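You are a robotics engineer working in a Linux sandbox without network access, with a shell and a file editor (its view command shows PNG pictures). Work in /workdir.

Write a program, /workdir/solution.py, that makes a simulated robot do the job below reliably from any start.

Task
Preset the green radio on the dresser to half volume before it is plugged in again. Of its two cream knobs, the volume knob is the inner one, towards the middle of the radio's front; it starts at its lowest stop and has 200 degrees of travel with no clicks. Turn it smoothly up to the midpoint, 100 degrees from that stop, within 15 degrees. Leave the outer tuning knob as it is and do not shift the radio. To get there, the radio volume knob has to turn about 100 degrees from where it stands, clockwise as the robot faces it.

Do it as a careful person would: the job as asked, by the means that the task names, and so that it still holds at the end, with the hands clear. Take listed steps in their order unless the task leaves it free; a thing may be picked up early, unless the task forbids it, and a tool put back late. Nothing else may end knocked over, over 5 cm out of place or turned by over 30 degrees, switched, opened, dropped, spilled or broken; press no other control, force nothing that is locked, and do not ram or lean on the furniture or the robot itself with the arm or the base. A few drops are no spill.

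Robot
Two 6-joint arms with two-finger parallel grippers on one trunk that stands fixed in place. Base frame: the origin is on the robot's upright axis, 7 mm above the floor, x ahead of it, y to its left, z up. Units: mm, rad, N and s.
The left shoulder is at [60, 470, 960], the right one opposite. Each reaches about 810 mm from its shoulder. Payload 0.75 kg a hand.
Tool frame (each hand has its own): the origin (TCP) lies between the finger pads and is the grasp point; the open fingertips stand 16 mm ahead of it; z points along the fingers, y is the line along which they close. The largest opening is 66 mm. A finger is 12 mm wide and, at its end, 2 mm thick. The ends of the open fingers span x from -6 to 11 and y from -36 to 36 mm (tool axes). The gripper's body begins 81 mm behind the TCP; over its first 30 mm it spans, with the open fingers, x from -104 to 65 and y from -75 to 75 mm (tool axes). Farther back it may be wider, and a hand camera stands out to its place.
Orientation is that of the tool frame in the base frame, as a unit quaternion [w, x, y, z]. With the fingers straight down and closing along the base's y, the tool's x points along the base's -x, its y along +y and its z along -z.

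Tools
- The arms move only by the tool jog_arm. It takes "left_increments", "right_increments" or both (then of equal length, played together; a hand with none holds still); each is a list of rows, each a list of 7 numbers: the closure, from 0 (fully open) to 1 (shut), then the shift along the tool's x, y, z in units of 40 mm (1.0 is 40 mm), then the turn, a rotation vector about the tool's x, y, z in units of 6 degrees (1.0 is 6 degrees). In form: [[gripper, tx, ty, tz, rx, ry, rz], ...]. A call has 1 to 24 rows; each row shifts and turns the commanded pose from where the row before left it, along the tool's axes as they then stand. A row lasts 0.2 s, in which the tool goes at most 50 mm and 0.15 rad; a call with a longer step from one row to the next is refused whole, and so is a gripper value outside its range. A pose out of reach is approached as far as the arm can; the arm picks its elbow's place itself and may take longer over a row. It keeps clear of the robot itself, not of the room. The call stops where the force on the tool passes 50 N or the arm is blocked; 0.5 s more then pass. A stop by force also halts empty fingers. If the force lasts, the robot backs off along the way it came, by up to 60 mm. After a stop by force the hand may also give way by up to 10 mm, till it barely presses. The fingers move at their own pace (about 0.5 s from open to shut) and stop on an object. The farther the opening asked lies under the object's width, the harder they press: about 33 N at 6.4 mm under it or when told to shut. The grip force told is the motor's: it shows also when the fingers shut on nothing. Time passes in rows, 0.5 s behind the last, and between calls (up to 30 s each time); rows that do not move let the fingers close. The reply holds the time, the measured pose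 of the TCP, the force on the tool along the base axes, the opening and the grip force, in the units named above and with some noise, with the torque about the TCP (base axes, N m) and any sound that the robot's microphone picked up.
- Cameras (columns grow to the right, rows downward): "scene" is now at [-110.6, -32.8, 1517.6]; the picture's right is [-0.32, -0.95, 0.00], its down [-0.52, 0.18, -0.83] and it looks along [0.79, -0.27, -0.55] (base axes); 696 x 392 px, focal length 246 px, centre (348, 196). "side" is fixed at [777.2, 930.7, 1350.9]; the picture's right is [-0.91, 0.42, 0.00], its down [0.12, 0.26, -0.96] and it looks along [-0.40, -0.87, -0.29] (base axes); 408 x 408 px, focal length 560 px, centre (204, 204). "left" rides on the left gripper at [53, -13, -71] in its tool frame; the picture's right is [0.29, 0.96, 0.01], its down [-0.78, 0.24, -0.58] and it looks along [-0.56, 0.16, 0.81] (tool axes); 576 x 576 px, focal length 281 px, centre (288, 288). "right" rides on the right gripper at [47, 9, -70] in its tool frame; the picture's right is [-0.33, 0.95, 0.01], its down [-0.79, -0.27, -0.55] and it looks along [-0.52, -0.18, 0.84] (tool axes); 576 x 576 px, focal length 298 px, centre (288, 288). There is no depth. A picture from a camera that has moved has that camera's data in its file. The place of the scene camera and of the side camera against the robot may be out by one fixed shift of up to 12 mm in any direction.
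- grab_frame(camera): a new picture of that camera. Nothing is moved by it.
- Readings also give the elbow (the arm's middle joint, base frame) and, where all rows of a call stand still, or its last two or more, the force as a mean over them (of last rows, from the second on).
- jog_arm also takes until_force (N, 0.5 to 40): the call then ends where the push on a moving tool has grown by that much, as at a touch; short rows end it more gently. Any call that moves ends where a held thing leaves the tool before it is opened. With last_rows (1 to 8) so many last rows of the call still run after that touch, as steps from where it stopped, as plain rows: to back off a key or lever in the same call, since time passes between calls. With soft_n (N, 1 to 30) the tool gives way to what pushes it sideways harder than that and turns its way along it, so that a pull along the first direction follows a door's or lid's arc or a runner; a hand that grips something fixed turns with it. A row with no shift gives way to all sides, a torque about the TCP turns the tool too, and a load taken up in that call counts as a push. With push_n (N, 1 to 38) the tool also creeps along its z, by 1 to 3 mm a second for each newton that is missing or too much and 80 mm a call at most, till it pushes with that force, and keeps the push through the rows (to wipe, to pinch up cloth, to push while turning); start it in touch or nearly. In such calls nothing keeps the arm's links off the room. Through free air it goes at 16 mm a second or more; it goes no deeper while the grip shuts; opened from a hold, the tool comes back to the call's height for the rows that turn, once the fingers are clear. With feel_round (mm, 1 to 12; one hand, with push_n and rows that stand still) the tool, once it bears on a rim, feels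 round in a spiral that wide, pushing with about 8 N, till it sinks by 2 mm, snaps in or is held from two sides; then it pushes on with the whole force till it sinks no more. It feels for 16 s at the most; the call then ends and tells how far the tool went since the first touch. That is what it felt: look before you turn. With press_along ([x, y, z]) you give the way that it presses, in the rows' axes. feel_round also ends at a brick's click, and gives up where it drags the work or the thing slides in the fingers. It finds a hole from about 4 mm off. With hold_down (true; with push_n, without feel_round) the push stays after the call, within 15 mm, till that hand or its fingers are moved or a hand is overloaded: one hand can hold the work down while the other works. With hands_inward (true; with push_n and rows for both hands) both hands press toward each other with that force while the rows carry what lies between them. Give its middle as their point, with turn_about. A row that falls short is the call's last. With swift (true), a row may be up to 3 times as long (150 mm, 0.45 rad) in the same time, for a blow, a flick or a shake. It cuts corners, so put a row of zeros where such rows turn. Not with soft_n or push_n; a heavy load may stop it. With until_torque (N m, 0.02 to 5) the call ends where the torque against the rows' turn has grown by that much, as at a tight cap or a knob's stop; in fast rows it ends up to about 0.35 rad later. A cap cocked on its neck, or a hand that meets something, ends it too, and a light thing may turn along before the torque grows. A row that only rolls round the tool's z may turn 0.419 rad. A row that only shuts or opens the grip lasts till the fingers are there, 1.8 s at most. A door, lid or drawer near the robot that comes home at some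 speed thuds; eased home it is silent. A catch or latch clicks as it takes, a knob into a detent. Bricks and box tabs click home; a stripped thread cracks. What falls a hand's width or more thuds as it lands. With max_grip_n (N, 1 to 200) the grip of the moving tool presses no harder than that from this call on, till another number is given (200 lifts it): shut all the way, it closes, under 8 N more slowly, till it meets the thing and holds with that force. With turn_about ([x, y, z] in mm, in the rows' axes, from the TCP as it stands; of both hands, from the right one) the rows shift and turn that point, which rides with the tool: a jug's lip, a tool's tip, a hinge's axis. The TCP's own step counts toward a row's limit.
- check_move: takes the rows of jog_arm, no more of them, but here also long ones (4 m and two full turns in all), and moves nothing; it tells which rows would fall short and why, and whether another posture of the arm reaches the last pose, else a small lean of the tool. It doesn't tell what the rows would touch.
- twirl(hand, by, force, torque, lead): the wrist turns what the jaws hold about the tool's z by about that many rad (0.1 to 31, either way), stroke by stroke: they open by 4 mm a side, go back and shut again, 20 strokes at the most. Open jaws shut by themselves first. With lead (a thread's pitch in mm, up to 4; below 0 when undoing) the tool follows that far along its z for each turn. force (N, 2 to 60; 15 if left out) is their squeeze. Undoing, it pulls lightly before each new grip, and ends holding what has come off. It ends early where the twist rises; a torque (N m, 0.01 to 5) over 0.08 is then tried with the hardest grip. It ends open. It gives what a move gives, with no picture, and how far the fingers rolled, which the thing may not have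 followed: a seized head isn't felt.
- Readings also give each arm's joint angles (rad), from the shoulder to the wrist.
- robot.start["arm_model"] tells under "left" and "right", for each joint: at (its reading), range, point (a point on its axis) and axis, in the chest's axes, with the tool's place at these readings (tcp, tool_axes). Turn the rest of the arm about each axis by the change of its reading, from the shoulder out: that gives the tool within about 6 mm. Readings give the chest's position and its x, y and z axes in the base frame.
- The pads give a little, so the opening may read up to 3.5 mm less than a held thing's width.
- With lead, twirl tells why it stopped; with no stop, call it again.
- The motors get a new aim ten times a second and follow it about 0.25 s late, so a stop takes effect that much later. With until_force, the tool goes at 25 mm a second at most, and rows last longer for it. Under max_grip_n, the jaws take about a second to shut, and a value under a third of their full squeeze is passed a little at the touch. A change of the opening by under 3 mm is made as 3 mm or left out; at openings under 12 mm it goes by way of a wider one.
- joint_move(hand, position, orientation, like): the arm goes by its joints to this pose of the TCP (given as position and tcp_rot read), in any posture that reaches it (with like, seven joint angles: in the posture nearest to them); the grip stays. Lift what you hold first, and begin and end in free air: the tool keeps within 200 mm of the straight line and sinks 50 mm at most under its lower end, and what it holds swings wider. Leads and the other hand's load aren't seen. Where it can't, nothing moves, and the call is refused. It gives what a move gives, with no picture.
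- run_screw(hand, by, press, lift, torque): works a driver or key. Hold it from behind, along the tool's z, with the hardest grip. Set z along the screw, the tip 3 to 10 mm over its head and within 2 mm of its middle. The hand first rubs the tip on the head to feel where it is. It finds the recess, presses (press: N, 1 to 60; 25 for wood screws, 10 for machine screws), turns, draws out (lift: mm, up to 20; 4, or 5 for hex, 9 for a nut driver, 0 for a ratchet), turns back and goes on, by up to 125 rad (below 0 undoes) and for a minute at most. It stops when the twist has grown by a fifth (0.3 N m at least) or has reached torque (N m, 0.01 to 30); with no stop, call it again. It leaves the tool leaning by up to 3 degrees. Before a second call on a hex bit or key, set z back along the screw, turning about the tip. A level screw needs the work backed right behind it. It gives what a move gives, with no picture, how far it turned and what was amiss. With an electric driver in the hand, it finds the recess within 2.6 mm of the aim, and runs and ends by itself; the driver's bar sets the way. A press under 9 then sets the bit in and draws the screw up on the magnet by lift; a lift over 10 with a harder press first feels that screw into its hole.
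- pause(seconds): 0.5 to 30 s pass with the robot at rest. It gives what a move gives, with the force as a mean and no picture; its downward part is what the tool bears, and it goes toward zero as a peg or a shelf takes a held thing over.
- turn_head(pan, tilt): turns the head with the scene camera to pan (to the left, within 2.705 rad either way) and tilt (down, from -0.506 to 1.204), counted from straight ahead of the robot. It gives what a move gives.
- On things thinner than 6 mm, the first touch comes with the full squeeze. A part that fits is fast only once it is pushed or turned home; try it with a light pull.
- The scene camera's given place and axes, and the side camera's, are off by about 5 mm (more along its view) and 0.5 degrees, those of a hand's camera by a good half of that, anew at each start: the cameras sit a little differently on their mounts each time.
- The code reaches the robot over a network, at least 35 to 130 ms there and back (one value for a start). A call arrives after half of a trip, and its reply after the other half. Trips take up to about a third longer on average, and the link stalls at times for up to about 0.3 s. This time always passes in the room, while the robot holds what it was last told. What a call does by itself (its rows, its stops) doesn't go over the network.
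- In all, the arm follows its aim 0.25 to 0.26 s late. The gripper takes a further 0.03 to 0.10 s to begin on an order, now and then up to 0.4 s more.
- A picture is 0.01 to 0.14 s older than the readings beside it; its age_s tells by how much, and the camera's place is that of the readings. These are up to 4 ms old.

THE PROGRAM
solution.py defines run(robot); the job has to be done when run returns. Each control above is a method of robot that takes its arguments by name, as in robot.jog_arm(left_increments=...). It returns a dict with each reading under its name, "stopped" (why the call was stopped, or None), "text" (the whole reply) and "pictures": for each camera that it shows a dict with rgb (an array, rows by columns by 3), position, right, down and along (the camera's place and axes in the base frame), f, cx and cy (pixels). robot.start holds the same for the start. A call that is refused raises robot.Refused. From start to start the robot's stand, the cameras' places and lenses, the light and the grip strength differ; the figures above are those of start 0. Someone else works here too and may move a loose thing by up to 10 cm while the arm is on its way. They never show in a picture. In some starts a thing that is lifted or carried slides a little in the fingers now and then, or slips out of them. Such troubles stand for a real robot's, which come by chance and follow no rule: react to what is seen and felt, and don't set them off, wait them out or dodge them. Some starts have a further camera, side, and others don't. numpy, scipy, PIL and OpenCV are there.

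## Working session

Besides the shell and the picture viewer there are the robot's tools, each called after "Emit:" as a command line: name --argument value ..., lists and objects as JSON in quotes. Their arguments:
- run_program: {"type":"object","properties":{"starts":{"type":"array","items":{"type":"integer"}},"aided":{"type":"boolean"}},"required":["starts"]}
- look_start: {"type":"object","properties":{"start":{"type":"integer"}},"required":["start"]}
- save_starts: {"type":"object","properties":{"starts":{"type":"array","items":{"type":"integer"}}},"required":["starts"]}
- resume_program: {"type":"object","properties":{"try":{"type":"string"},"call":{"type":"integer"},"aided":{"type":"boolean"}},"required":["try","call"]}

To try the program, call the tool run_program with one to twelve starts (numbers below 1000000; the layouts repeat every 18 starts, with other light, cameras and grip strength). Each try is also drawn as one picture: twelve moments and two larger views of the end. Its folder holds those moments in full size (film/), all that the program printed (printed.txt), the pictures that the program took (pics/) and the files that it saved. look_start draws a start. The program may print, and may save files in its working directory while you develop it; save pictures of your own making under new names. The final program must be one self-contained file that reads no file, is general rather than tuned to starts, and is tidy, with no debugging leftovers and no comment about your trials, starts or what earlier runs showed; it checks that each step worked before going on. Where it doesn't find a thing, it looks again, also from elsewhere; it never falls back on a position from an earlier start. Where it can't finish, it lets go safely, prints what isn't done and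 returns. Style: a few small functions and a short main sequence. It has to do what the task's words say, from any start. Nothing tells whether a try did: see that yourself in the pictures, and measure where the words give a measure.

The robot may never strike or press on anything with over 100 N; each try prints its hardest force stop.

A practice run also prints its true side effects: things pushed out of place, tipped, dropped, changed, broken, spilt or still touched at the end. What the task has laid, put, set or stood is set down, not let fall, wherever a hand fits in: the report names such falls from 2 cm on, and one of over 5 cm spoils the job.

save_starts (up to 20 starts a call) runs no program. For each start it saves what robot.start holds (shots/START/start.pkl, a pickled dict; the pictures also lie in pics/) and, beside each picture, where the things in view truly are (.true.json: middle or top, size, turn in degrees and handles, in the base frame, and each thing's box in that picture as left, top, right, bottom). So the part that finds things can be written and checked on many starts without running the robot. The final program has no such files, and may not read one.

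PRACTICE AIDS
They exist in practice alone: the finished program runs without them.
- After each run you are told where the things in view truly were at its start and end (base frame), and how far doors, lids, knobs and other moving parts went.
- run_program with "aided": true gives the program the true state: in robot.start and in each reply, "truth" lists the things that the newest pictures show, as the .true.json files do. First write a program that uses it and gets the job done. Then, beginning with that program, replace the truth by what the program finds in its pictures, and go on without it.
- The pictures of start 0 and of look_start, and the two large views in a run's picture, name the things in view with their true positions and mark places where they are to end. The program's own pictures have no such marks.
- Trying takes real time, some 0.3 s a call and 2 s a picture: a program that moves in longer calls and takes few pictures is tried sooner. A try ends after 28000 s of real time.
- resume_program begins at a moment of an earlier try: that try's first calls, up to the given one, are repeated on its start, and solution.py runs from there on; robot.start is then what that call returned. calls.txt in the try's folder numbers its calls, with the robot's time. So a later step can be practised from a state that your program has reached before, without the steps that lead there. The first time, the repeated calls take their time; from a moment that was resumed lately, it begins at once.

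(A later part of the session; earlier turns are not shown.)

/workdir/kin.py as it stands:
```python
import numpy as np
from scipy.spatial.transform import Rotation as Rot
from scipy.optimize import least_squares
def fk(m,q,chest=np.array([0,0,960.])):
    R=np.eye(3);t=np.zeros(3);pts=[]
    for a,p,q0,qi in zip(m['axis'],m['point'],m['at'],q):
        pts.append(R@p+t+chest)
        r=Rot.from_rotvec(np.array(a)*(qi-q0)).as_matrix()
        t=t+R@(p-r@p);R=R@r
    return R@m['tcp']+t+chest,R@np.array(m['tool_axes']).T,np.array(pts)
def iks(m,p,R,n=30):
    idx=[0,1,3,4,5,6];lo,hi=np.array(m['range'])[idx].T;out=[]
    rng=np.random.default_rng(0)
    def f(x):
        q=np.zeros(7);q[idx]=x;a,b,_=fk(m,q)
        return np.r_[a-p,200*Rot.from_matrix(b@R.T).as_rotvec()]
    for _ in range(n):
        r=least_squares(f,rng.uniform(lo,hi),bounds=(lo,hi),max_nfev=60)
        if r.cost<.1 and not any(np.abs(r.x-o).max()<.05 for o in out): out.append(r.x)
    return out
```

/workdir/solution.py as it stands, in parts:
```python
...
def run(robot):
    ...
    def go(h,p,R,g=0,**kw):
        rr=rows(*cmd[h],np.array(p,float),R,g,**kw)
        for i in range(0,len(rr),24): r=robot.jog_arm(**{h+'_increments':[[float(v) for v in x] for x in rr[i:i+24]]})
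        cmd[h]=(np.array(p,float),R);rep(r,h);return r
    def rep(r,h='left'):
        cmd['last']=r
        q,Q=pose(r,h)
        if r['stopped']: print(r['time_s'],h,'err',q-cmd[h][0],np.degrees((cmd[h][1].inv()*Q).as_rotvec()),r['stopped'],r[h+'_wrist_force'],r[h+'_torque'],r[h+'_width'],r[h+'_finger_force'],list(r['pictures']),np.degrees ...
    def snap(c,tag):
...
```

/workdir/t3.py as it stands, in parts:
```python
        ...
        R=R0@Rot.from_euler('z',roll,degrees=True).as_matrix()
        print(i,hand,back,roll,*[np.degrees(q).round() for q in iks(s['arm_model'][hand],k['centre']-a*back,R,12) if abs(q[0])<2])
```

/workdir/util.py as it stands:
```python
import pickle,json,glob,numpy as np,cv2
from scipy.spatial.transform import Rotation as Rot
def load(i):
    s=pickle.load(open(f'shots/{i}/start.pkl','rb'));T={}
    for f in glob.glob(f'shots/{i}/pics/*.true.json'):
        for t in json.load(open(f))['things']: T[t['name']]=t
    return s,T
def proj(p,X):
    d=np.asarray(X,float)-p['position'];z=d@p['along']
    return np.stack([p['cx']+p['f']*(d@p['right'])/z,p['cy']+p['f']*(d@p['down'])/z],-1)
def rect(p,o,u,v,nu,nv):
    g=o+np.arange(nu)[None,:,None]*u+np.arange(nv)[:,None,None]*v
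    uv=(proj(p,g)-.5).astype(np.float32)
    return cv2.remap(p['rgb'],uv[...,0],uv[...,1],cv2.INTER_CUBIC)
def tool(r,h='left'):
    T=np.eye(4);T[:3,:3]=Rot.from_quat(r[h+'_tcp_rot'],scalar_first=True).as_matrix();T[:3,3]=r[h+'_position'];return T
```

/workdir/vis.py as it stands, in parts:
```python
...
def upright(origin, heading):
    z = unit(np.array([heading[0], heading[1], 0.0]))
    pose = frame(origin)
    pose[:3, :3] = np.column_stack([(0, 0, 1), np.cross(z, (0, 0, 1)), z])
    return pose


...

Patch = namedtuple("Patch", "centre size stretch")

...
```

View /workdir/view/a.png

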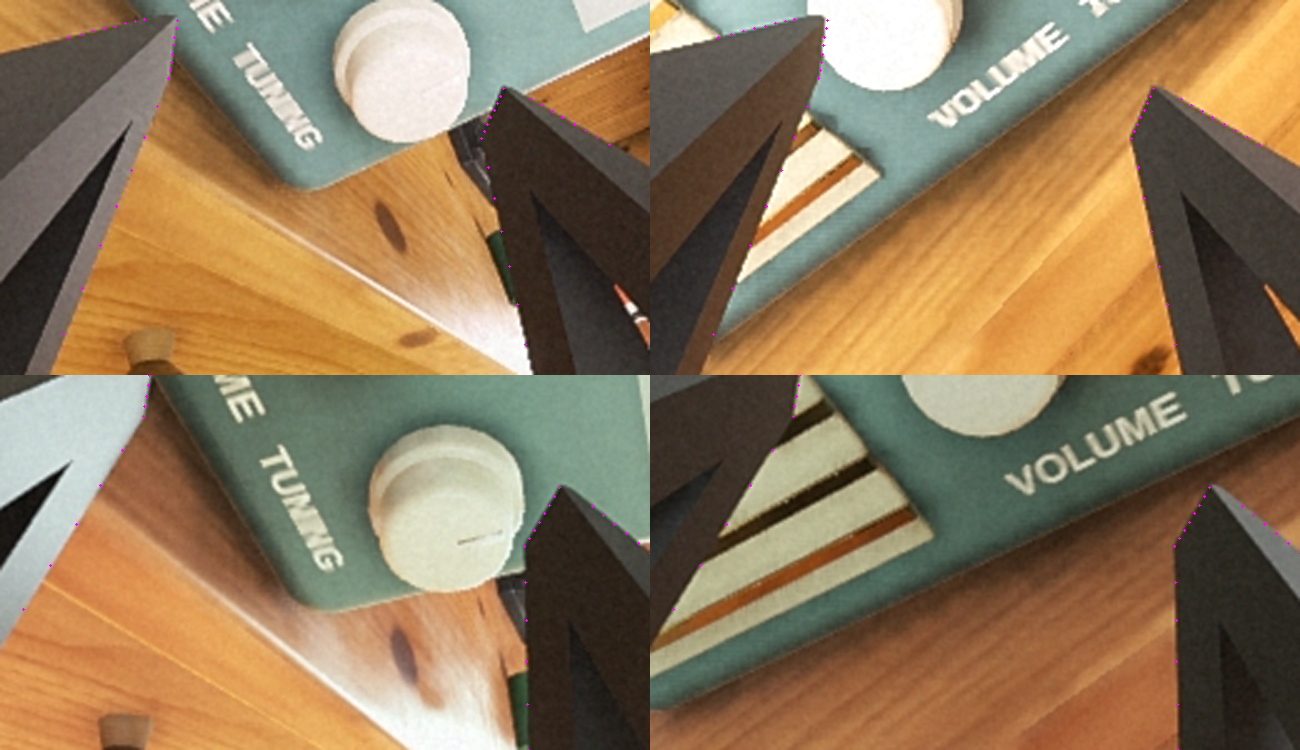

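```bash
cd /workdir; cat > core.py <<'E'
"""Turn the radio's volume knob from its lowest stop to half volume.

The head camera finds the radio. A hand's camera then steers the fingers onto the
knob, the wrist turns it in one stroke, and the knob's pointer confirms the result.
Poses are 4 x 4 matrices; lengths are in mm and angles in degrees, joints in rad.
"""
import itertools
from collections import namedtuple

import cv2
import numpy as np
from scipy.ndimage import gaussian_filter1d, map_coordinates
from scipy.optimize import least_squares
from scipy.spatial.transform import Rotation

GOAL = 100.0
CLOSE_ENOUGH = 7.0
ATTEMPTS = 5

# The radio's frame lies at the foot of the inner (volume) knob:
# x up, y towards the outer (tuning) knob, z into the radio.
KNOB_SPACING = 60.0
KNOB_HEIGHT = 22.0
KNOB_PROFILE = [(17.95, 0.5), (17.95, 7.1), (14.25, 19.9), (12.85, 21.75)]  # radius, height
DIAL = np.array([[47, -20, 0], [73, -20, 0], [73, 80, 0], [47, 80, 0]], float)

# Places of the TCP in the radio's frame.
VIEWPOINTS = [(35, 0, -145), (60, 60, -175), (60, -60, -175)]
STANDOFF = 60.0
GRIP_DISTANCE = 25.0

# The outline of a fingertip in the tool's frame, with the fingers shut.
FINGER_EDGES = np.array([[[-14.7, 3.7, -20], [-1.35, -0.1, 16]],
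                         [[-1.35, -0.1, 16], [8.25, -0.1, 16]],
                         [[8.4, 4.0, 14], [11.25, 10.0, 0]]])
FULL_OPENING = 66.0
CLEAR_OPENING = 52.0
GRIP_FORCE = 18.0
REST = np.array([230.0, 440.0, 1150.0])  # of the left hand, mirrored for the right

Patch = namedtuple("Patch", "centre size stretch")


class Setback(Exception):
    """A step did not work out."""


# ---------------------------------------------------------------- geometry

def frame(shift=(0, 0, 0), turn=(0, 0, 0)):
    pose = np.eye(4)
    pose[:3, :3] = Rotation.from_rotvec(turn, degrees=True).as_matrix()
    pose[:3, 3] = shift
    return pose


def frame_of_axes(origin, axes):
    return frame(origin, Rotation.from_matrix(np.transpose(axes)).as_rotvec(degrees=True))


def place(pose, points):
    return np.asarray(points, float) @ pose[:3, :3].T + pose[:3, 3]


def offset(a, b):
    """The shift and the turn from pose a to pose b, in the axes of a."""
    step = np.linalg.inv(a) @ b
    return step[:3, 3], Rotation.from_matrix(step[:3, :3]).as_rotvec(degrees=True)


def unit(v):
    return v / np.linalg.norm(v, axis=-1, keepdims=True)


def circle(count):
    angles = np.arange(count) * 2 * np.pi / count
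    return np.column_stack([np.cos(angles), np.sin(angles)])


def on_axis(radio, distance, roll):
    """The tool's pose on the volume knob's axis, that far from the radio's front."""
    return radio @ frame((0, 0, -distance), (0, 0, roll))


def tool_pose(reading, name):
    w, x, y, z = reading[name + "_tcp_rot"]
    return frame(reading[name + "_position"], Rotation.from_quat([x, y, z, w]).as_rotvec(degrees=True))


# ---------------------------------------------------------------- seeing

class View:
    """A picture with its camera; correction shifts the camera along its own axes."""

    def __init__(self, picture, correction=(0, 0, 0)):
        axes = [picture[key] for key in ("right", "down", "along")]
        self.pose = frame_of_axes(picture["position"], axes) @ frame(correction)
        self.focal = picture["f"]
        self.centre = np.array([picture["cx"], picture["cy"]]) - 0.5
        self.rgb = cv2.GaussianBlur(np.asarray(picture["rgb"], np.float32), (0, 0), 0.7)

    def project(self, pose, points):
        seen = place(np.linalg.inv(self.pose) @ pose, points)
        return self.centre + self.focal * seen[..., :2] / np.maximum(seen[..., 2:], 1.0)

    def ray(self, pixel):
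        return self.pose[:3, :3] @ np.append((pixel - self.centre) / self.focal, 1.0)

    def colours(self, pixels):
        where = [pixels[..., 1], pixels[..., 0]]
        return np.stack([map_coordinates(self.rgb[..., c], where, order=1) for c in range(3)], -1)

    def edge(self, pose, a, b, count):
        """Points on the edge from a to b, and its normal in the picture at each."""
        along = unit(np.subtract(*self.project(pose, [b, a])))
        return np.linspace(a, b, count + 2)[1:-1], np.tile([along[1], -along[0]], (count, 1))


def is_green(rgb):
    return rgb[..., 1] > 1.03 * rgb[..., 0] + 5


def radio_parts():
    """Points that span the volume knob, the tuning knob and the dial."""
    knob = np.vstack([np.insert(radius * circle(72), 2, -height, axis=1) for radius, height in KNOB_PROFILE])
    return knob, knob + (0, KNOB_SPACING, 0), DIAL


def patch_of(contour):
    m = cv2.moments(contour)
    area = max(m["m00"], 1e-6)
    narrow, wide = np.linalg.eigvalsh([[m["mu20"], m["mu11"]], [m["mu11"], m["mu02"]]]).clip(1e-6)
    return Patch(np.array([m["m10"], m["m01"]]) / area, np.sqrt(area), np.sqrt(wide / narrow))


def cream_patches(view):
    """Convex pale patches on green that show at several levels of brightness."""
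    groups = []
    for level in range(60, 252, 6):
        mask = (view.rgb[..., 0] > level).astype(np.uint8)
        for contour in cv2.findContours(mask, cv2.RETR_LIST, cv2.CHAIN_APPROX_NONE)[0]:
            area = -cv2.contourArea(contour, oriented=True)  # holes come out negative
            if area < 25 or area < 0.85 * cv2.contourArea(cv2.convexHull(contour)):
                continue
            patch, rim = patch_of(contour), contour[:, 0]
            around = rim + (2 + 0.08 * patch.size) * unit(rim - patch.centre)
            if is_green(view.colours(around)).mean() < 0.55:
                continue
            for group in groups:
                if np.linalg.norm(group[-1].centre - patch.centre) < 0.3 * group[-1].size:
                    group.append(patch)
                    break
            else:
                groups.append([patch])
    return [group[len(group) // 2] for group in groups if len(group) > 1]


def pose_from_patches(view, patches):
    """The pose of an upright radio whose parts show as these patches, or None."""
    volume, tuning, _ = patches
    ray, up = view.ray(volume.centre), np.array([0.0, 0.0, 1.0])
    depth = view.focal * KNOB_SPACING / np.linalg.norm(tuning.centre - volume.centre)
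    inward = unit(ray * (1, 1, 0))
    guess = frame_of_axes(view.pose[:3, 3] + depth * ray, [up, np.cross(inward, up), inward])
    parts = radio_parts()

    def misfit(x):
        errors = [x[4:] * volume.size / 200]
        for part, seen in zip(parts, patches):
            pixels = view.project(guess @ frame(x[:3], x[3:]), part)
            drawn = patch_of(cv2.convexHull(pixels.astype(np.float32)))
            errors += [drawn.centre - seen.centre, [0.3 * (drawn.size - seen.size)]]
        return np.concatenate(errors)

    def slopes(x):
        return np.column_stack([misfit(x + step) - misfit(x - step) for step in 0.5 * np.eye(6)])

    fit = least_squares(misfit, np.zeros(6), slopes, x_scale=10, max_nfev=30)
    return guess @ frame(fit.x[:3], fit.x[3:]) if np.abs(fit.fun).max() < 0.25 * volume.size else None


def outline(view, radio):
    """Points on the outlines of the radio's parts, their normals in the picture and their names."""
    pieces = []
    for name, knob in zip(("volume", "tuning"), radio_parts()):
        outermost = np.argmax(view.project(radio, knob) @ circle(36).T, axis=0)
        pieces.append((knob[outermost], circle(36), [name] * 36))
    for a, b, (name, count) in zip(DIAL, np.roll(DIAL, -1, axis=0), [("dial end", 6), ("dial side", 22)] * 2):
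        pieces.append((*view.edge(radio, a, b, count), [name] * count))
    return [np.concatenate(column) for column in zip(*pieces)]


def find_edges(view, pixels, normals, reach):
    """The sharpest step from cream to green along each normal, and whether there is one."""
    steps = np.arange(-reach, reach + 0.01, 0.25)
    line = pixels[:, None] + steps[:, None] * normals[:, None]
    inside, outside, beyond = (view.colours(line + k * normals[:, None]) for k in (-1, 1, 2.5))
    drop = (inside - outside)[..., 0]
    onto_green = drop * is_green(beyond)
    peak, at = onto_green.max(axis=1), steps[onto_green.argmax(axis=1)]
    weight = np.maximum(drop - 0.6 * peak[:, None], 0) * (np.abs(steps - at[:, None]) < 2.5) + 1e-9
    edges = pixels + (weight @ steps / weight.sum(axis=1))[:, None] * normals
    return edges, (peak > 8) & (np.abs(at) < reach - 0.6)


def fit_outline(view, guess, reaches, slack):
    """The radio's pose that matches the picture, or None; slack is how well guess knows the turn."""
    x = np.zeros(7)  # shift, turn, and how far blur widens the outlines

    def gaps(x):
        return ((edges - view.project(guess @ frame(x[:3], x[3:6]), points)) * normals).sum(axis=1) - x[6]

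    for reach in reaches:
        radio = guess @ frame(x[:3], x[3:6])
        points, normals, names = outline(view, radio)
        edges, found = find_edges(view, view.project(radio, points), normals, reach)
        x = least_squares(lambda x: np.r_[gaps(x)[found], x[:3] / 100, x[3:6] / slack, 3 * x[6]],
                          x, loss="cauchy" if reach < 6 else "soft_l1", f_scale=reach / 6).x
    matched = found & (np.abs(gaps(x)) < 1.0)
    # The two knobs look alike: only the other knob or an end of the dial tells which one this is.
    if matched[names == "volume"].mean() < 0.6 or matched[np.isin(names, ["tuning", "dial end"])].sum() < 4:
        return None
    return guess @ frame(x[:3], x[3:6])


def find_radio(view):
    """Search the whole picture for two knobs under a dial; the radio's pose, or None."""
    patches = cream_patches(view)
    for dial in (p for p in patches if p.stretch >= 1.7):
        knobs = [p for p in patches if p.stretch < 1.7 and 0.3 < p.size / dial.size < 1.3
                 and np.linalg.norm(p.centre - dial.centre) < 2.5 * dial.size]
        for volume, tuning in itertools.permutations(knobs, 2):
            if np.linalg.det([dial.centre - volume.centre, tuning.centre - volume.centre]) <= 0:
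                continue
            radio = pose_from_patches(view, (volume, tuning, dial))
            if radio is not None:
                radio = fit_outline(view, radio, (max(3, volume.size / 5), 3, 3), slack=5)
            if radio is not None:
                return radio
    return None


def pointer_angle(view, radio):
    """Where the line on the volume knob points, clockwise from straight up; None if too faint."""
    rays = circle(360)[:, None, None]
    along, across = np.arange(2.5, 10.6, 0.4)[:, None], np.arange(-2.1, 2.2, 0.3)[:, None, None]
    spots = rays * along + rays[..., ::-1] * (-1, 1) * across
    strips = view.colours(view.project(radio, np.insert(spots, 2, -KNOB_HEIGHT, axis=-1)))
    slope = np.median(strips[:, 2:] - strips[:, :-2], axis=2)
    ridge = gaussian_filter1d(np.sqrt(slope.var(axis=1).sum(axis=1)), 2, mode="wrap")
    angle = int(ridge.argmax())
    rival = np.roll(ridge, -angle)[45:-45].max()
    return angle if ridge[angle] > 1.8 * (rival + 0.1) else None


def camera_correction(mount, tool, opening, views):
    """How far a hand's camera sits from its given place, by where the fingertips show in views.

    mount is any view of that camera and tool the hand's pose that goes with it.
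    """
    pieces = [mount.edge(tool, *ends[::side], 10) for side in (-1, 1)
              for ends in (FINGER_EDGES + (0, opening / 2, 0)) * (1, side, 1)]
    points, normals = (np.concatenate(column) for column in zip(*pieces))
    grid = np.array(list(itertools.product(range(-10, 11), repeat=3)))
    best = np.zeros(3)
    for step, gap in ((1.3, 2.5), (0.5, 1.2), (0.15, 0.8)):
        tried = best + step * grid
        pixels = mount.project(tool, points - tried[:, None])
        contrast = np.zeros(len(tried))
        for view in views:
            inside, outside = (np.log(view.colours(pixels + k * normals) + 20) for k in (-gap, gap))
            contrast += np.tanh(3 * np.abs(outside - inside).max(axis=-1)).mean(axis=1) / len(views)
        best = tried[contrast.argmax()]
    if contrast.max() < 0.45:
        raise Setback("the fingertips do not show clearly in the hand's camera")
    return mount.pose[:3, :3].T @ tool[:3, :3] @ best


# ---------------------------------------------------------------- moving

class Hand:
    """One arm with its gripper and camera."""

    def __init__(self, robot, name):
        self.robot, self.name, self.reading = robot, name, robot.start
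        self.model = robot.start["arm_model"][name]
        self.chest = frame_of_axes(robot.start["chest position"], robot.start["chest axes"])
        self.shoulder = place(self.chest, self.model["point"][1])
        self.rest = frame(REST * (1, np.sign(self.shoulder[1]), 1), (0, 180, 0))
        self.opening = FULL_OPENING
        self.correction = np.zeros(3)

    @property
    def pose(self):
        return tool_pose(self.reading, self.name)

    @property
    def width(self):
        return self.reading[self.name + "_width"]

    def look(self):
        return View(self.robot.grab_frame(camera=self.name)["pictures"][self.name], self.correction)

    def calibrate(self, views):
        mount = View(self.robot.start["pictures"][self.name])
        self.correction = camera_correction(mount, tool_pose(self.robot.start, self.name), self.width, views)

    def take(self, reading):
        self.reading = reading
        if reading["stopped"]:
            raise Setback(f"the {self.name} arm was stopped: {reading['stopped']}")

    def jog(self, steps):
        """Play steps of shift and turn, each along the tool's axes as they then stand."""
        closure = 1 - self.opening / FULL_OPENING
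        rows = [[closure, *(np.asarray(step) / (40, 40, 40, 6, 6, 6)).tolist()] for step in steps]
        for first in range(0, len(rows), 24):
            increments = {self.name + "_increments": rows[first:first + 24]}
            self.take(self.robot.jog_arm(max_grip_n=GRIP_FORCE, **increments))

    def move(self, target, pace=8.0):
        """Go straight by what the readings lack of target, and come to rest."""
        shift, turn = offset(self.pose, target)
        count = int(max(np.linalg.norm(shift) / pace, np.linalg.norm(turn) / 6)) + 1
        self.jog([np.r_[place(frame(turn=-turn * i / count), shift), turn] / count for i in range(count)]
                 + [np.zeros(6)])

    def open_to(self, opening, rows=4):
        self.opening = opening
        self.jog(np.zeros((rows, 6)))

    def swing(self, target, joints):
        x, y, z, w = Rotation.from_matrix(target[:3, :3]).as_quat().tolist()
        self.take(self.robot.joint_move(hand=self.name, position=target[:3, 3].tolist(),
                                        orientation=[w, x, y, z], like=[float(q) for q in joints]))

    def pose_at(self, joints):
        pose = self.chest
        for axis, point, at, angle in zip(self.model["axis"], self.model["point"], self.model["at"], joints):
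            pose = pose @ frame(point, np.degrees(angle - at) * np.array(axis)) @ frame(np.negative(point))
        return pose @ frame_of_axes(self.model["tcp"], self.model["tool_axes"])

    def postures(self, targets, wrist):
        """Joint angles that lead through targets well within the joints' ranges, or None."""
        low, high = np.transpose(self.model["range"])
        path = [np.r_[self.model["at"][:4], wrist]]
        for target in targets:
            fit = least_squares(lambda q: np.concatenate(offset(self.pose_at(q), target)) * (1, 1, 1, 4, 4, 4),
                                path[-1], bounds=(low - 0.01, high + 0.01), x_scale=0.3, max_nfev=40)
            room = np.minimum(fit.x - low, high - fit.x)[high > low]
            if fit.cost > 1 or room.min() < 0.25:
                return None
            path.append(fit.x.clip(low, high))
        return path[1:]


# ---------------------------------------------------------------- the job

def survey(robot):
    """Look round with the head till the radio shows; its pose, set upright."""
    for tilt, pan in itertools.product((0.65, 0.35, 0.95), (0.0, 0.6, -0.6, 1.2, -1.2)):
        robot.turn_head(pan=pan, tilt=tilt)
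        radio = find_radio(View(robot.grab_frame(camera="scene")["pictures"]["scene"]))
        if radio is not None:
            up, inward = np.array([0.0, 0.0, 1.0]), unit(radio[:3, 2] * (1, 1, 0))
            return frame_of_axes(radio[:3, 3], [up, np.cross(inward, up), inward])
    raise Setback("the head camera does not find the radio")


def choose_hand(hands, radio):
    """The hand, the roll at the middle of its stroke and the posture in which it starts."""
    wrist = place(radio, (0, 0, -220))
    nearest = sorted(hands, key=lambda hand: np.linalg.norm(hand.shoulder - wrist))
    for roll, hand in itertools.product((0, -25, 25, -50, 50, -75, 75), nearest):
        targets = [radio @ frame(VIEWPOINTS[0], (0, 0, roll)),
                   on_axis(radio, STANDOFF, roll - GOAL / 2), on_axis(radio, 5, roll + GOAL / 2)]
        for seed in ((-2, 1, 0), (2, 1, 0), (1, -1, 2.5), (-1, -1, -2.5)):
            path = hand.postures(targets, seed)
            if path:
                return hand, roll, path[0]
    raise Setback("neither hand reaches the volume knob")


def face_radio(hand, radio, roll, joints):
    """Bring the hand in front of the radio and find the radio with the hand's camera."""
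    at_rest = hand.look()
    hand.swing(radio @ frame(VIEWPOINTS[0], (0, 0, roll)), joints)
    hand.calibrate([at_rest, hand.look()])
    for viewpoint in VIEWPOINTS:
        hand.move(radio @ frame(viewpoint, (0, 0, roll)), pace=20)
        seen = find_radio(hand.look())
        if seen is not None:
            return seen
    raise Setback("the hand's camera does not find the radio")


def follow(hand, radio):
    """A new view, and the radio's pose in it as the arm now reads its own place."""
    view = hand.look()
    seen = fit_outline(view, radio, (24, 12, 5, 3), slack=1)
    if seen is None:
        raise Setback("the volume knob is not where it was last seen")
    return view, seen


def settle(hand, target):
    """Nudge the hand against its joints' friction till the TCP reads at target."""
    for _ in range(12):
        shift, _ = offset(hand.pose, target)
        if np.linalg.norm(shift * (1, 1, 0.4)) < 0.4:
            return
        hand.jog([np.r_[0.8 * shift, 0, 0, 0], np.zeros(6)])


def centre_on_knob(hand, radio, roll):
    """Close in on the knob in shrinking steps, with a look before each."""
    hand.opening = CLEAR_OPENING
    for distance in (STANDOFF + 35, STANDOFF, GRIP_DISTANCE + 18, GRIP_DISTANCE + 8):
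        hand.move(on_axis(radio, distance, roll))
        view, radio = follow(hand, radio)
    for _ in range(6):
        settle(hand, on_axis(radio, GRIP_DISTANCE, roll))
        view, radio = follow(hand, radio)
        shift, turn = offset(hand.pose, on_axis(radio, GRIP_DISTANCE, roll))
        if np.linalg.norm(shift * (1, 1, 0.4)) < 0.7:
            return view, radio
    raise Setback("the fingers do not centre on the volume knob")


def twist(hand, angle):
    """Grip the knob, turn it in one eased stroke and let go; how far the wrist turned."""
    hand.open_to(0, rows=8)
    if not 22 < hand.width < 39:
        raise Setback(f"the fingers closed to {hand.width} mm, which is not the knob")
    before = hand.pose
    shares = np.sin(np.linspace(0, np.pi, 26)[1:-1]) ** 0.5
    hand.jog([(0, 0, 0, 0, 0, angle * share) for share in shares / shares.sum()])
    hand.open_to(CLEAR_OPENING)
    return offset(before, hand.pose)[1][2]


def run(robot):
    hands = [Hand(robot, "left"), Hand(robot, "right")]
    for hand in hands:
        hand.move(hand.rest, pace=30)
    radio = survey(robot)
    hand, roll, joints = choose_hand(hands, radio)
    radio = face_radio(hand, radio, roll, joints)
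    view, radio = centre_on_knob(hand, radio, roll - GOAL / 2)
    print('pointer', pointer_angle(view, radio))
    print('wrist', twist(hand, GOAL))
    view, radio = follow(hand, radio)
    print('pointer', pointer_angle(view, radio))
    hand.move(hand.pose @ frame((0, 0, -40)))
    view, radio = follow(hand, radio)
    print('pointer', pointer_angle(view, radio))
    hand.move(hand.pose @ frame((0, 0, -80)), pace=20)
E
cat > devtail.py <<'E'


# ======== development wrapper ========
import pickle
np.set_printoptions(precision=1, suppress=True, linewidth=200)
_LOG, _TXT, _S = [], [], {}
def _p(*a): _TXT.append(' '.join(str(x) for x in a))
class _Proxy:
    def __init__(s, r): s.r = r; s.start = r.start; s.Refused = r.Refused; _LOG.append(('start', {}, r.start))
    def __getattr__(s, n):
        def call(**k):
            r = getattr(s.r, n)(**k); _LOG.append((n, k, r))
            h = k.get('hand') or ('left' if 'left_increments' in k else 'right' if 'right_increments' in k else None)
            if h:
                _S['tool'] = tool_pose(r, h)
                rel = offset(_S['radio'], _S['tool']) if 'radio' in _S else (_S['tool'][:3, 3],)
                _p(r['time_s'], n[:3], h[0], len(k.get(h + '_increments', [])), *rel, 'F', np.array(r[h + '_wrist_force']), 'Tz %.2f' % (_S['tool'][:3, 2] @ r[h + '_torque']), 'w', r[h + '_width'], r[h + '_finger_force'], r['stopped'] or '',
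                   np.degrees(r[h + '_joint angles']).round() if n == 'joint_move' else '', *[l for l in r['text'].split('\n') if 'sound' in l or 'short' in l])
            return r
        return call
_fit = fit_outline
def fit_outline(view, guess, reaches, slack):
    out = _fit(view, guess, reaches, slack); _LOG.append(('fit', dict(guess=guess, cam=view.pose, reaches=reaches, slack=slack), out))
    if out is None: _p('   fit NONE')
    else:
        _S['radio'] = out; _p('   fit change', *offset(guess, out), 'tool', *offset(out, _S['tool']), 'ptr', pointer_angle(view, out))
    return out
_run = run
def run(robot):
    try: _run(_Proxy(robot))
    finally:
        pickle.dump(_LOG, open('log.pkl', 'wb')); open('dev.txt', 'w').write('\n'.join(_TXT) + '\n')
E
cat core.py devtail.py > solution.py
cat > t12.py <<'E'
from util import *
from core import *
import time,types
np.set_printoptions(precision=1,suppress=True)
for d in sorted(glob.glob('runs/004_*')):
    L=dict(pickle.load(open(d+'/log.pkl','rb')));s,T=load(d[14:]);v0=View(s['pictures']['left'])
    k=T['radio volume knob'];a=unit(np.array(k['axis']));tr=frame_of_axes(k['pivot'],[(0,0,1),np.cross(a,(0,0,1)),a])
    r=find_radio(View(L['scene']['pictures']['scene']))
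    c=camera_correction(v0,tool(s),66,[View(L[t]['pictures']['left']) for t in('park','130')])
    r2=find_radio(View(L['130']['pictures']['left'],c))
    rb=types.SimpleNamespace(start=s);t=time.time();h,roll,q=choose_hand([Hand(rb,'left'),Hand(rb,'right')],tr)
    print(d[9:],*offset(tr,r),tool(s)[:3,:3].T@v0.pose[:3,:3]@c,*offset(tr,r2),h.name,roll,np.degrees(q).round(),round(time.time()-t,1))
E
python3 t12.py
```

```text
Traceback (most recent call last):
  File "/workdir/t12.py", line 11, in <module>
    rb=types.SimpleNamespace(start=s);t=time.time();h,roll,q=choose_hand([Hand(rb,'left'),Hand(rb,'right')],tr)
                                                             ~~~~~~~~~~~^^^^^^^^^^^^^^^^^^^^^^^^^^^^^^^^^^^^^^^
  File "/workdir/core.py", line 381, in choose_hand
    raise Setback("neither hand reaches the volume knob")
core.Setback: neither hand reaches the volume knob
```

```bash
cd /workdir; python3 - <<'E'
s=open('core.py').read()
a=s.index("        low, high = np.transpose(self.model[\"range\"])");b=s.index("# ---------------------------------------------------------------- the job")
s=s[:a]+'''        low, high = np.transpose(self.model["range"])
        moving = np.eye(7)[high > low]

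        def misfit(x, target):
            shift, turn = offset(self.pose_at(x @ moving), target)
            return np.r_[shift, 4 * turn]

        path = [np.r_[self.reading[self.name + "_joint angles"][:4], wrist]]
        for target in targets:
            fit = least_squares(misfit, moving @ path[-1], args=(target,), method="lm", max_nfev=200)
            path.append((fit.x @ moving + np.pi) % (2 * np.pi) - np.pi)
            room = moving @ np.minimum(path[-1] - low, high - path[-1])
            if fit.cost > 1 or room.min() < 0.25:
                return None
        return path[1:] if np.abs(np.diff(path[1:], axis=0)).max() < 2.5 else None


'''+s[b:]
open('core.py','w').write(s)
E
python3 t12.py; cat core.py devtail.py > solution.py
```

```text
start1 [ -5.8 -11.6   3.5] [ 0.4 -0.5  0.3] [ 0.4 -1.5 -5.9] [9.2 2.2 2.2] [-0.5  1.8  0.4] left 0 [  64.   29.    0.  103. -125.   58.  -38.] 0.0
start11 [-0.8 10.9 -4.9] [ 0.8 -1.   0.3] [-1.7 -1.5 -2.2] [14.1 34.9 -5.5] [-3.9  2.5 -0.7] left 0 [  63.   32.    0.   98. -124.   55.  -40.] 0.0
start14 [  5.7 -14.7  14.6] [ 3.2 -2.3  1.7] [-6.7  0.3  5.1] [ -1.4 -33.2   8. ] [ 3.7 -0.1 -0.8] left 0 [  63.   31.    0.   98. -124.   55.  -41.] 0.0
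start16 [  2.3 -12.   -1.4] [ 1.6 -1.7  0.9] [1.  0.2 0.7] [ 6.5 -5.8  3. ] [0.8 1.2 1.2] left 0 [  62.   28.    0.  105. -124.   59.  -38.] 0.0
start25 [  4.3   1.2 -17.1] [ 0.4 -0.6 -0.2] [-4.7  3.4  5.2] [  5.7 -17.8   9.6] [2.9 0.8 0.9] left 0 [ 62.   5.   0. 144. -91.  90. -31.] 0.0
start3 [3.6 2.5 1.4] [ 1.1 -1.3  0.6] [ 4.4 -5.2 -3.3] [5.  0.3 3.4] [ 0.1  1.  -1.7] left 0 [  58.   31.    0.  100. -132.   53.  -34.] 0.1
start4 [ 9.3 -3.3  6. ] [ 0.1 -0.  -0.1] [-2.5  1.2 -0.6] [-29.6  -7.5 -11. ] [ 0.8 -4.8 -4.2] left 0 [  68.   29.    0.  105. -116.   66.  -40.] 0.1Traceback (most recent call last):
  File "/workdir/t12.py", line 11, in <module>
    rb=types.SimpleNamespace(start=s);t=time.time();h,roll,q=choose_hand([Hand(rb,'left'),Hand(rb,'right')],tr)
                                                             ~~~~~~~~~~~^^^^^^^^^^^^^^^^^^^^^^^^^^^^^^^^^^^^^^^
  File "/workdir/core.py", line 386, in choose_hand
    raise Setback("neither hand reaches the volume knob")
core.Setback: neither hand reaches the volume knob
```

```bash
cd /workdir; sed -i 's|on_axis(radio, 5, roll + GOAL / 2)|on_axis(radio, STANDOFF, roll + GOAL / 2)|' core.py; python3 t12.py | tail -5; cat core.py devtail.py > solution.py
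```

```text
start14 [  5.7 -14.7  14.6] [ 3.2 -2.3  1.7] [-6.7  0.3  5.1] [ -1.4 -33.2   8. ] [ 3.7 -0.1 -0.8] left 0 [  63.   31.    0.   98. -124.   55.  -41.] 0.0
start16 [  2.3 -12.   -1.4] [ 1.6 -1.7  0.9] [1.  0.2 0.7] [ 6.5 -5.8  3. ] [0.8 1.2 1.2] left 0 [  62.   28.    0.  105. -124.   59.  -38.] 0.0
start25 [  4.3   1.2 -17.1] [ 0.4 -0.6 -0.2] [-4.7  3.4  5.2] [  5.7 -17.8   9.6] [2.9 0.8 0.9] left 0 [ 62.   5.   0. 144. -91.  90. -31.] 0.0
start3 [3.6 2.5 1.4] [ 1.1 -1.3  0.6] [ 4.4 -5.2 -3.3] [5.  0.3 3.4] [ 0.1  1.  -1.7] left 0 [  58.   31.    0.  100. -132.   53.  -34.] 0.0
start4 [ 9.3 -3.3  6. ] [ 0.1 -0.  -0.1] [-2.5  1.2 -0.6] [-29.6  -7.5 -11. ] [ 0.8 -4.8 -4.2] left 0 [  68.   29.    0.  105. -116.   66.  -40.] 0.0Traceback (most recent call last):
  File "/workdir/t12.py", line 11, in <module>
    rb=types.SimpleNamespace(start=s);t=time.time();h,roll,q=choose_hand([Hand(rb,'left'),Hand(rb,'right')],tr)
                                                             ~~~~~~~~~~~^^^^^^^^^^^^^^^^^^^^^^^^^^^^^^^^^^^^^^^
  File "/workdir/core.py", line 386, in choose_hand
    raise Setback("neither hand reaches the volume knob")
core.Setback: neither hand reaches the volume knob
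```

Emit:
run_program --starts '[0,5]'

```text
start 0: the program ran to its end; ended at 37 s after 27 calls; force stops 0; side effects: none; picture: runs/005_start0/film.png
truly, at the start (base frame, mm): radio volume knob middle [536.0, 60.0, 950.0], turned to 0.0 degrees (shut 0.0, open 200.0); radio tuning knob middle [521.0, 2.0, 950.0], turned to 0.0 degrees (shut 0.0, open 280.0); kitchen radio middle [603.0, 76.0, 973.0], turned -105.0 degrees; radio cord middle [651.0, -68.0, 907.0]; radio plug middle [668.0, -136.0, 904.0], turned 169.0 degrees
truly, at the end (base frame, mm): radio volume knob middle [537.0, 60.0, 950.0], turned to 100.0 degrees (shut 0.0, open 200.0); radio tuning knob middle [522.0, 2.0, 950.0], turned to 0.0 degrees (shut 0.0, open 280.0); kitchen radio middle [603.0, 75.0, 973.0], turned -104.0 degrees; radio cord middle [652.0, -68.0, 907.0]; radio plug middle [668.0, -136.0, 904.0], turned 169.0 degrees; left dresser drawer middle [681.0, -83.0, 771.0], slid to 0.0 (shut 0.0, open 323.0)
truly, parts that move: radio volume knob turns from 0 (shut) to 200 (open) degrees: 0 at the start, 0 to 100 on the way, 100 at the end; radio tuning knob turns from 0 (shut) to 280 (open) degrees: 0 at the start, 0 to 0 on the way, 0 at the end; left dresser drawer slides from 0 (shut) to 323 (open) mm: 0 at the start, 0 to 0 on the way, 0 at the end
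pointer 0
wrist 100.10567433425034
pointer 99
pointer 100

start 5: the program crashed; ended at 8 s after 4 calls; force stops 0; side effects: none; picture: runs/005_start5/film.png
truly, at the start (base frame, mm): radio volume knob middle [626.0, -68.0, 957.0], turned to 0.0 degrees (shut 0.0, open 200.0); radio tuning knob middle [605.0, -124.0, 957.0], turned to 0.0 degrees (shut 0.0, open 280.0); kitchen radio middle [694.0, -59.0, 980.0], turned -111.0 degrees
truly, at the end (base frame, mm): radio volume knob middle [626.0, -68.0, 957.0], turned to 0.0 degrees (shut 0.0, open 200.0)
truly, parts that move: radio volume knob turns from 0 (shut) to 200 (open) degrees: 0 at the start, 0 to 0 on the way, 0 at the end; radio tuning knob turns from 0 (shut) to 280 (open) degrees: 0 at the start, 0 to 0 on the way, 0 at the end
Traceback (most recent call last):
  File "solution.py", line 492, in run
    try: _run(_Proxy(robot))
         ~~~~^^^^^^^^^^^^^^^
  File "solution.py", line 452, in run
    hand, roll, joints = choose_hand(hands, radio)
                         ~~~~~~~~~~~^^^^^^^^^^^^^^
  File "solution.py", line 386, in choose_hand
    raise Setback("neither hand reaches the volume knob")
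<run_path>.Setback: neither hand reaches the volume knob
```

```bash
cd /workdir; cat runs/005_start0/dev.txt; cat > t13.py <<'E'
from util import *
from kin import *
np.set_printoptions(precision=2,suppress=True)
for i in (5,6,9,3):
    s,T=load(i);k=T['radio volume knob'];a=np.array(k['axis']);a/=np.linalg.norm(a)
    x=np.array([0,0,1.]);R0=np.stack([x,np.cross(a,x),a],1)
    for hand in ('left','right')[:1+(i==5)]:
      for back in(145,60,25):
        print(i,hand,back,*[np.degrees(q).round() for q in iks(s['arm_model'][hand],k['pivot']-a*back,R0,12) if abs(q[0])<2 and q[4]>0])
E
python3 t13.py
```

```text
2.6 jog l 10 [ 232.8  440.5 1149.7] F [ 9.6 -3.2  9.8] Tz -0.08 w 66.1 0.0  
6.2 jog r 15 [ 230.5 -442.6 1143.6] F [ 3.1  2.1 -6.7] Tz 0.06 w 66.1 0.1  
   fit change [ 0.4 -0.   1.1] [ 0.4  1.4 -0.5] tool [ 204.2  548.2 -208.6] [-118.8  -12.7  121.8] ptr None
11.1 joi l 0 [  26.4   -2.6 -145.6] [ 0.5  2.3 -1.4] F [ 1.3 -2.1  4.8] Tz -0.11 w 66.1 0.1  [  66.   25.    0.  115. -119.   68.  -34.]
12.9 jog l 2 [  26.7    0.3 -146.6] [-0.3  2.7 -0.7] F [ 2.3 -2.9  5.6] Tz -0.07 w 66.1 0.1  
   fit change [-0.5  0.3  1. ] [-1.6  0.3 -0.8] tool [  23.7   13.8 -145.1] [ 0.8 -0.4  3.7] ptr 3
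15.8 jog l 10 [ -3.4  -0.5 -98.3] [ -0.   -0.2 -49.2] F [-8.  12.3  6.5] Tz 0.03 w 52.1 0.2  
   fit change [ 0.7 -1.5  0.4] [ 0.1  0.1 -0.1] tool [ -4.    0.9 -98.7] [ -0.1  -0.3 -49.1] ptr 2
17.7 jog l 6 [ -1.   -0.3 -59.4] [  0.3  -0.1 -50.1] F [-10.3  13.    5.1] Tz -0.08 w 52.1 0.0  
   fit change [-0.2  0.6 -0.1] [ 0.1 -0.  -0. ] tool [ -0.8  -1.  -59.4] [  0.2  -0.1 -50.1] ptr 1
19.3 jog l 4 [ -0.5   0.6 -44.9] [  0.1   0.1 -50.4] F [-10.6  12.9   4.6] Tz -0.10 w 52.1 0.1  
   fit change [-0.   0.1 -0.2] [-0. -0. -0.] tool [ -0.5   0.5 -44.6] [  0.2   0.1 -50.3] ptr 0
20.7 jog l 3 [  1.1   0.2 -31.4] [ -0.2  -0.  -50.1] F [-11.1  13.5   4.5] Tz -0.11 w 52.1 0.0  
   fit change [-0.   0.4  0.4] [ 0.  0. -0.] tool [  1.2  -0.2 -31.8] [ -0.2  -0.  -50.1] ptr 0
21.8 jog l 2 [ -0.4  -0.7 -27.1] [ -0.2  -0.1 -50.2] F [-11.5  13.1   5.6] Tz -0.12 w 52.1 0.1  
22.8 jog l 2 [ -0.3   0.1 -25.4] [ -0.1  -0.1 -50. ] F [-11.4  12.4   5.4] Tz -0.10 w 52.1 0.1  
   fit change [ 0.1 -0.3 -0.2] [-0. -0.  0.] tool [ -0.3   0.4 -25.2] [ -0.1  -0.1 -50. ] ptr 0
26.0 jog l 8 [ -0.8   0.4 -24.8] [ -0.1  -0.3 -49.9] F [-10.2  12.5   6.2] Tz 0.07 w 32.2 16.3  
31.4 jog l 24 [ -1.   -0.5 -24.7] [ 0.2 -0.1 49.9] F [-13.2  15.4   4.5] Tz 0.02 w 32.2 16.0  
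33.0 jog l 4 [ -0.9   1.  -24.7] [-0.2  0.  50.2] F [-9.3  8.7  4.3] Tz -0.09 w 52.1 0.1  
   fit change [-0.7  0.6  0.5] [-0.3 -0.1  0. ] tool [ -0.2   0.5 -25.1] [ 0.1 -0.  50.2] ptr 99
35.2 jog l 7 [-17.8  -0.2 -61.9] [-0.3 -1.1 51.3] F [ 10.  -12.9  -9.5] Tz 0.10 w 52.1 0.0  
   fit change [ 0.2 -1.  -0.1] [ 0.1 -0.   0.1] tool [-18.    0.7 -61.8] [-0.4 -1.  51.3] ptr 100
37.2 jog l 6 [ -12.9    1.9 -139.9] [-0.1 -0.6 51.2] F [  7.4 -14.   -9.5] Tz 0.10 w 52.1 0.1  
5 left 145 [  59.   44.   83. -127.   51.  -40.]
5 left 60 [  54.   57.   56. -121.   40.  -52.]
5 left 25 [  52.   66.   38. -111.   34.  -65.]
5 right 145 [ 64.  62.  46. -92.  85. -72.]
5 right 60 [ 56.  67.  36. -93.  77. -77.]
5 right 25
6 left 145 [  54.   33.  105. -138.   57.  -27.]
6 left 60 [  48.   43.   85. -138.   46.  -32.]
6 left 25 [  46.   48.   74. -137.   41.  -35.]
9 left 145 [  59.   34.  102. -126.   60.  -35.]
9 left 60 [  52.   43.   83. -127.   50.  -40.]
9 left 25 [  49.   48.   73. -126.   46.  -44.]
3 left 145 [  58.   36.  100. -134.   56.  -30.]
3 left 60 [  52.   46.   79. -134.   45.  -36.]
3 left 25 [  50.   52.   67. -132.   40.  -41.]
```

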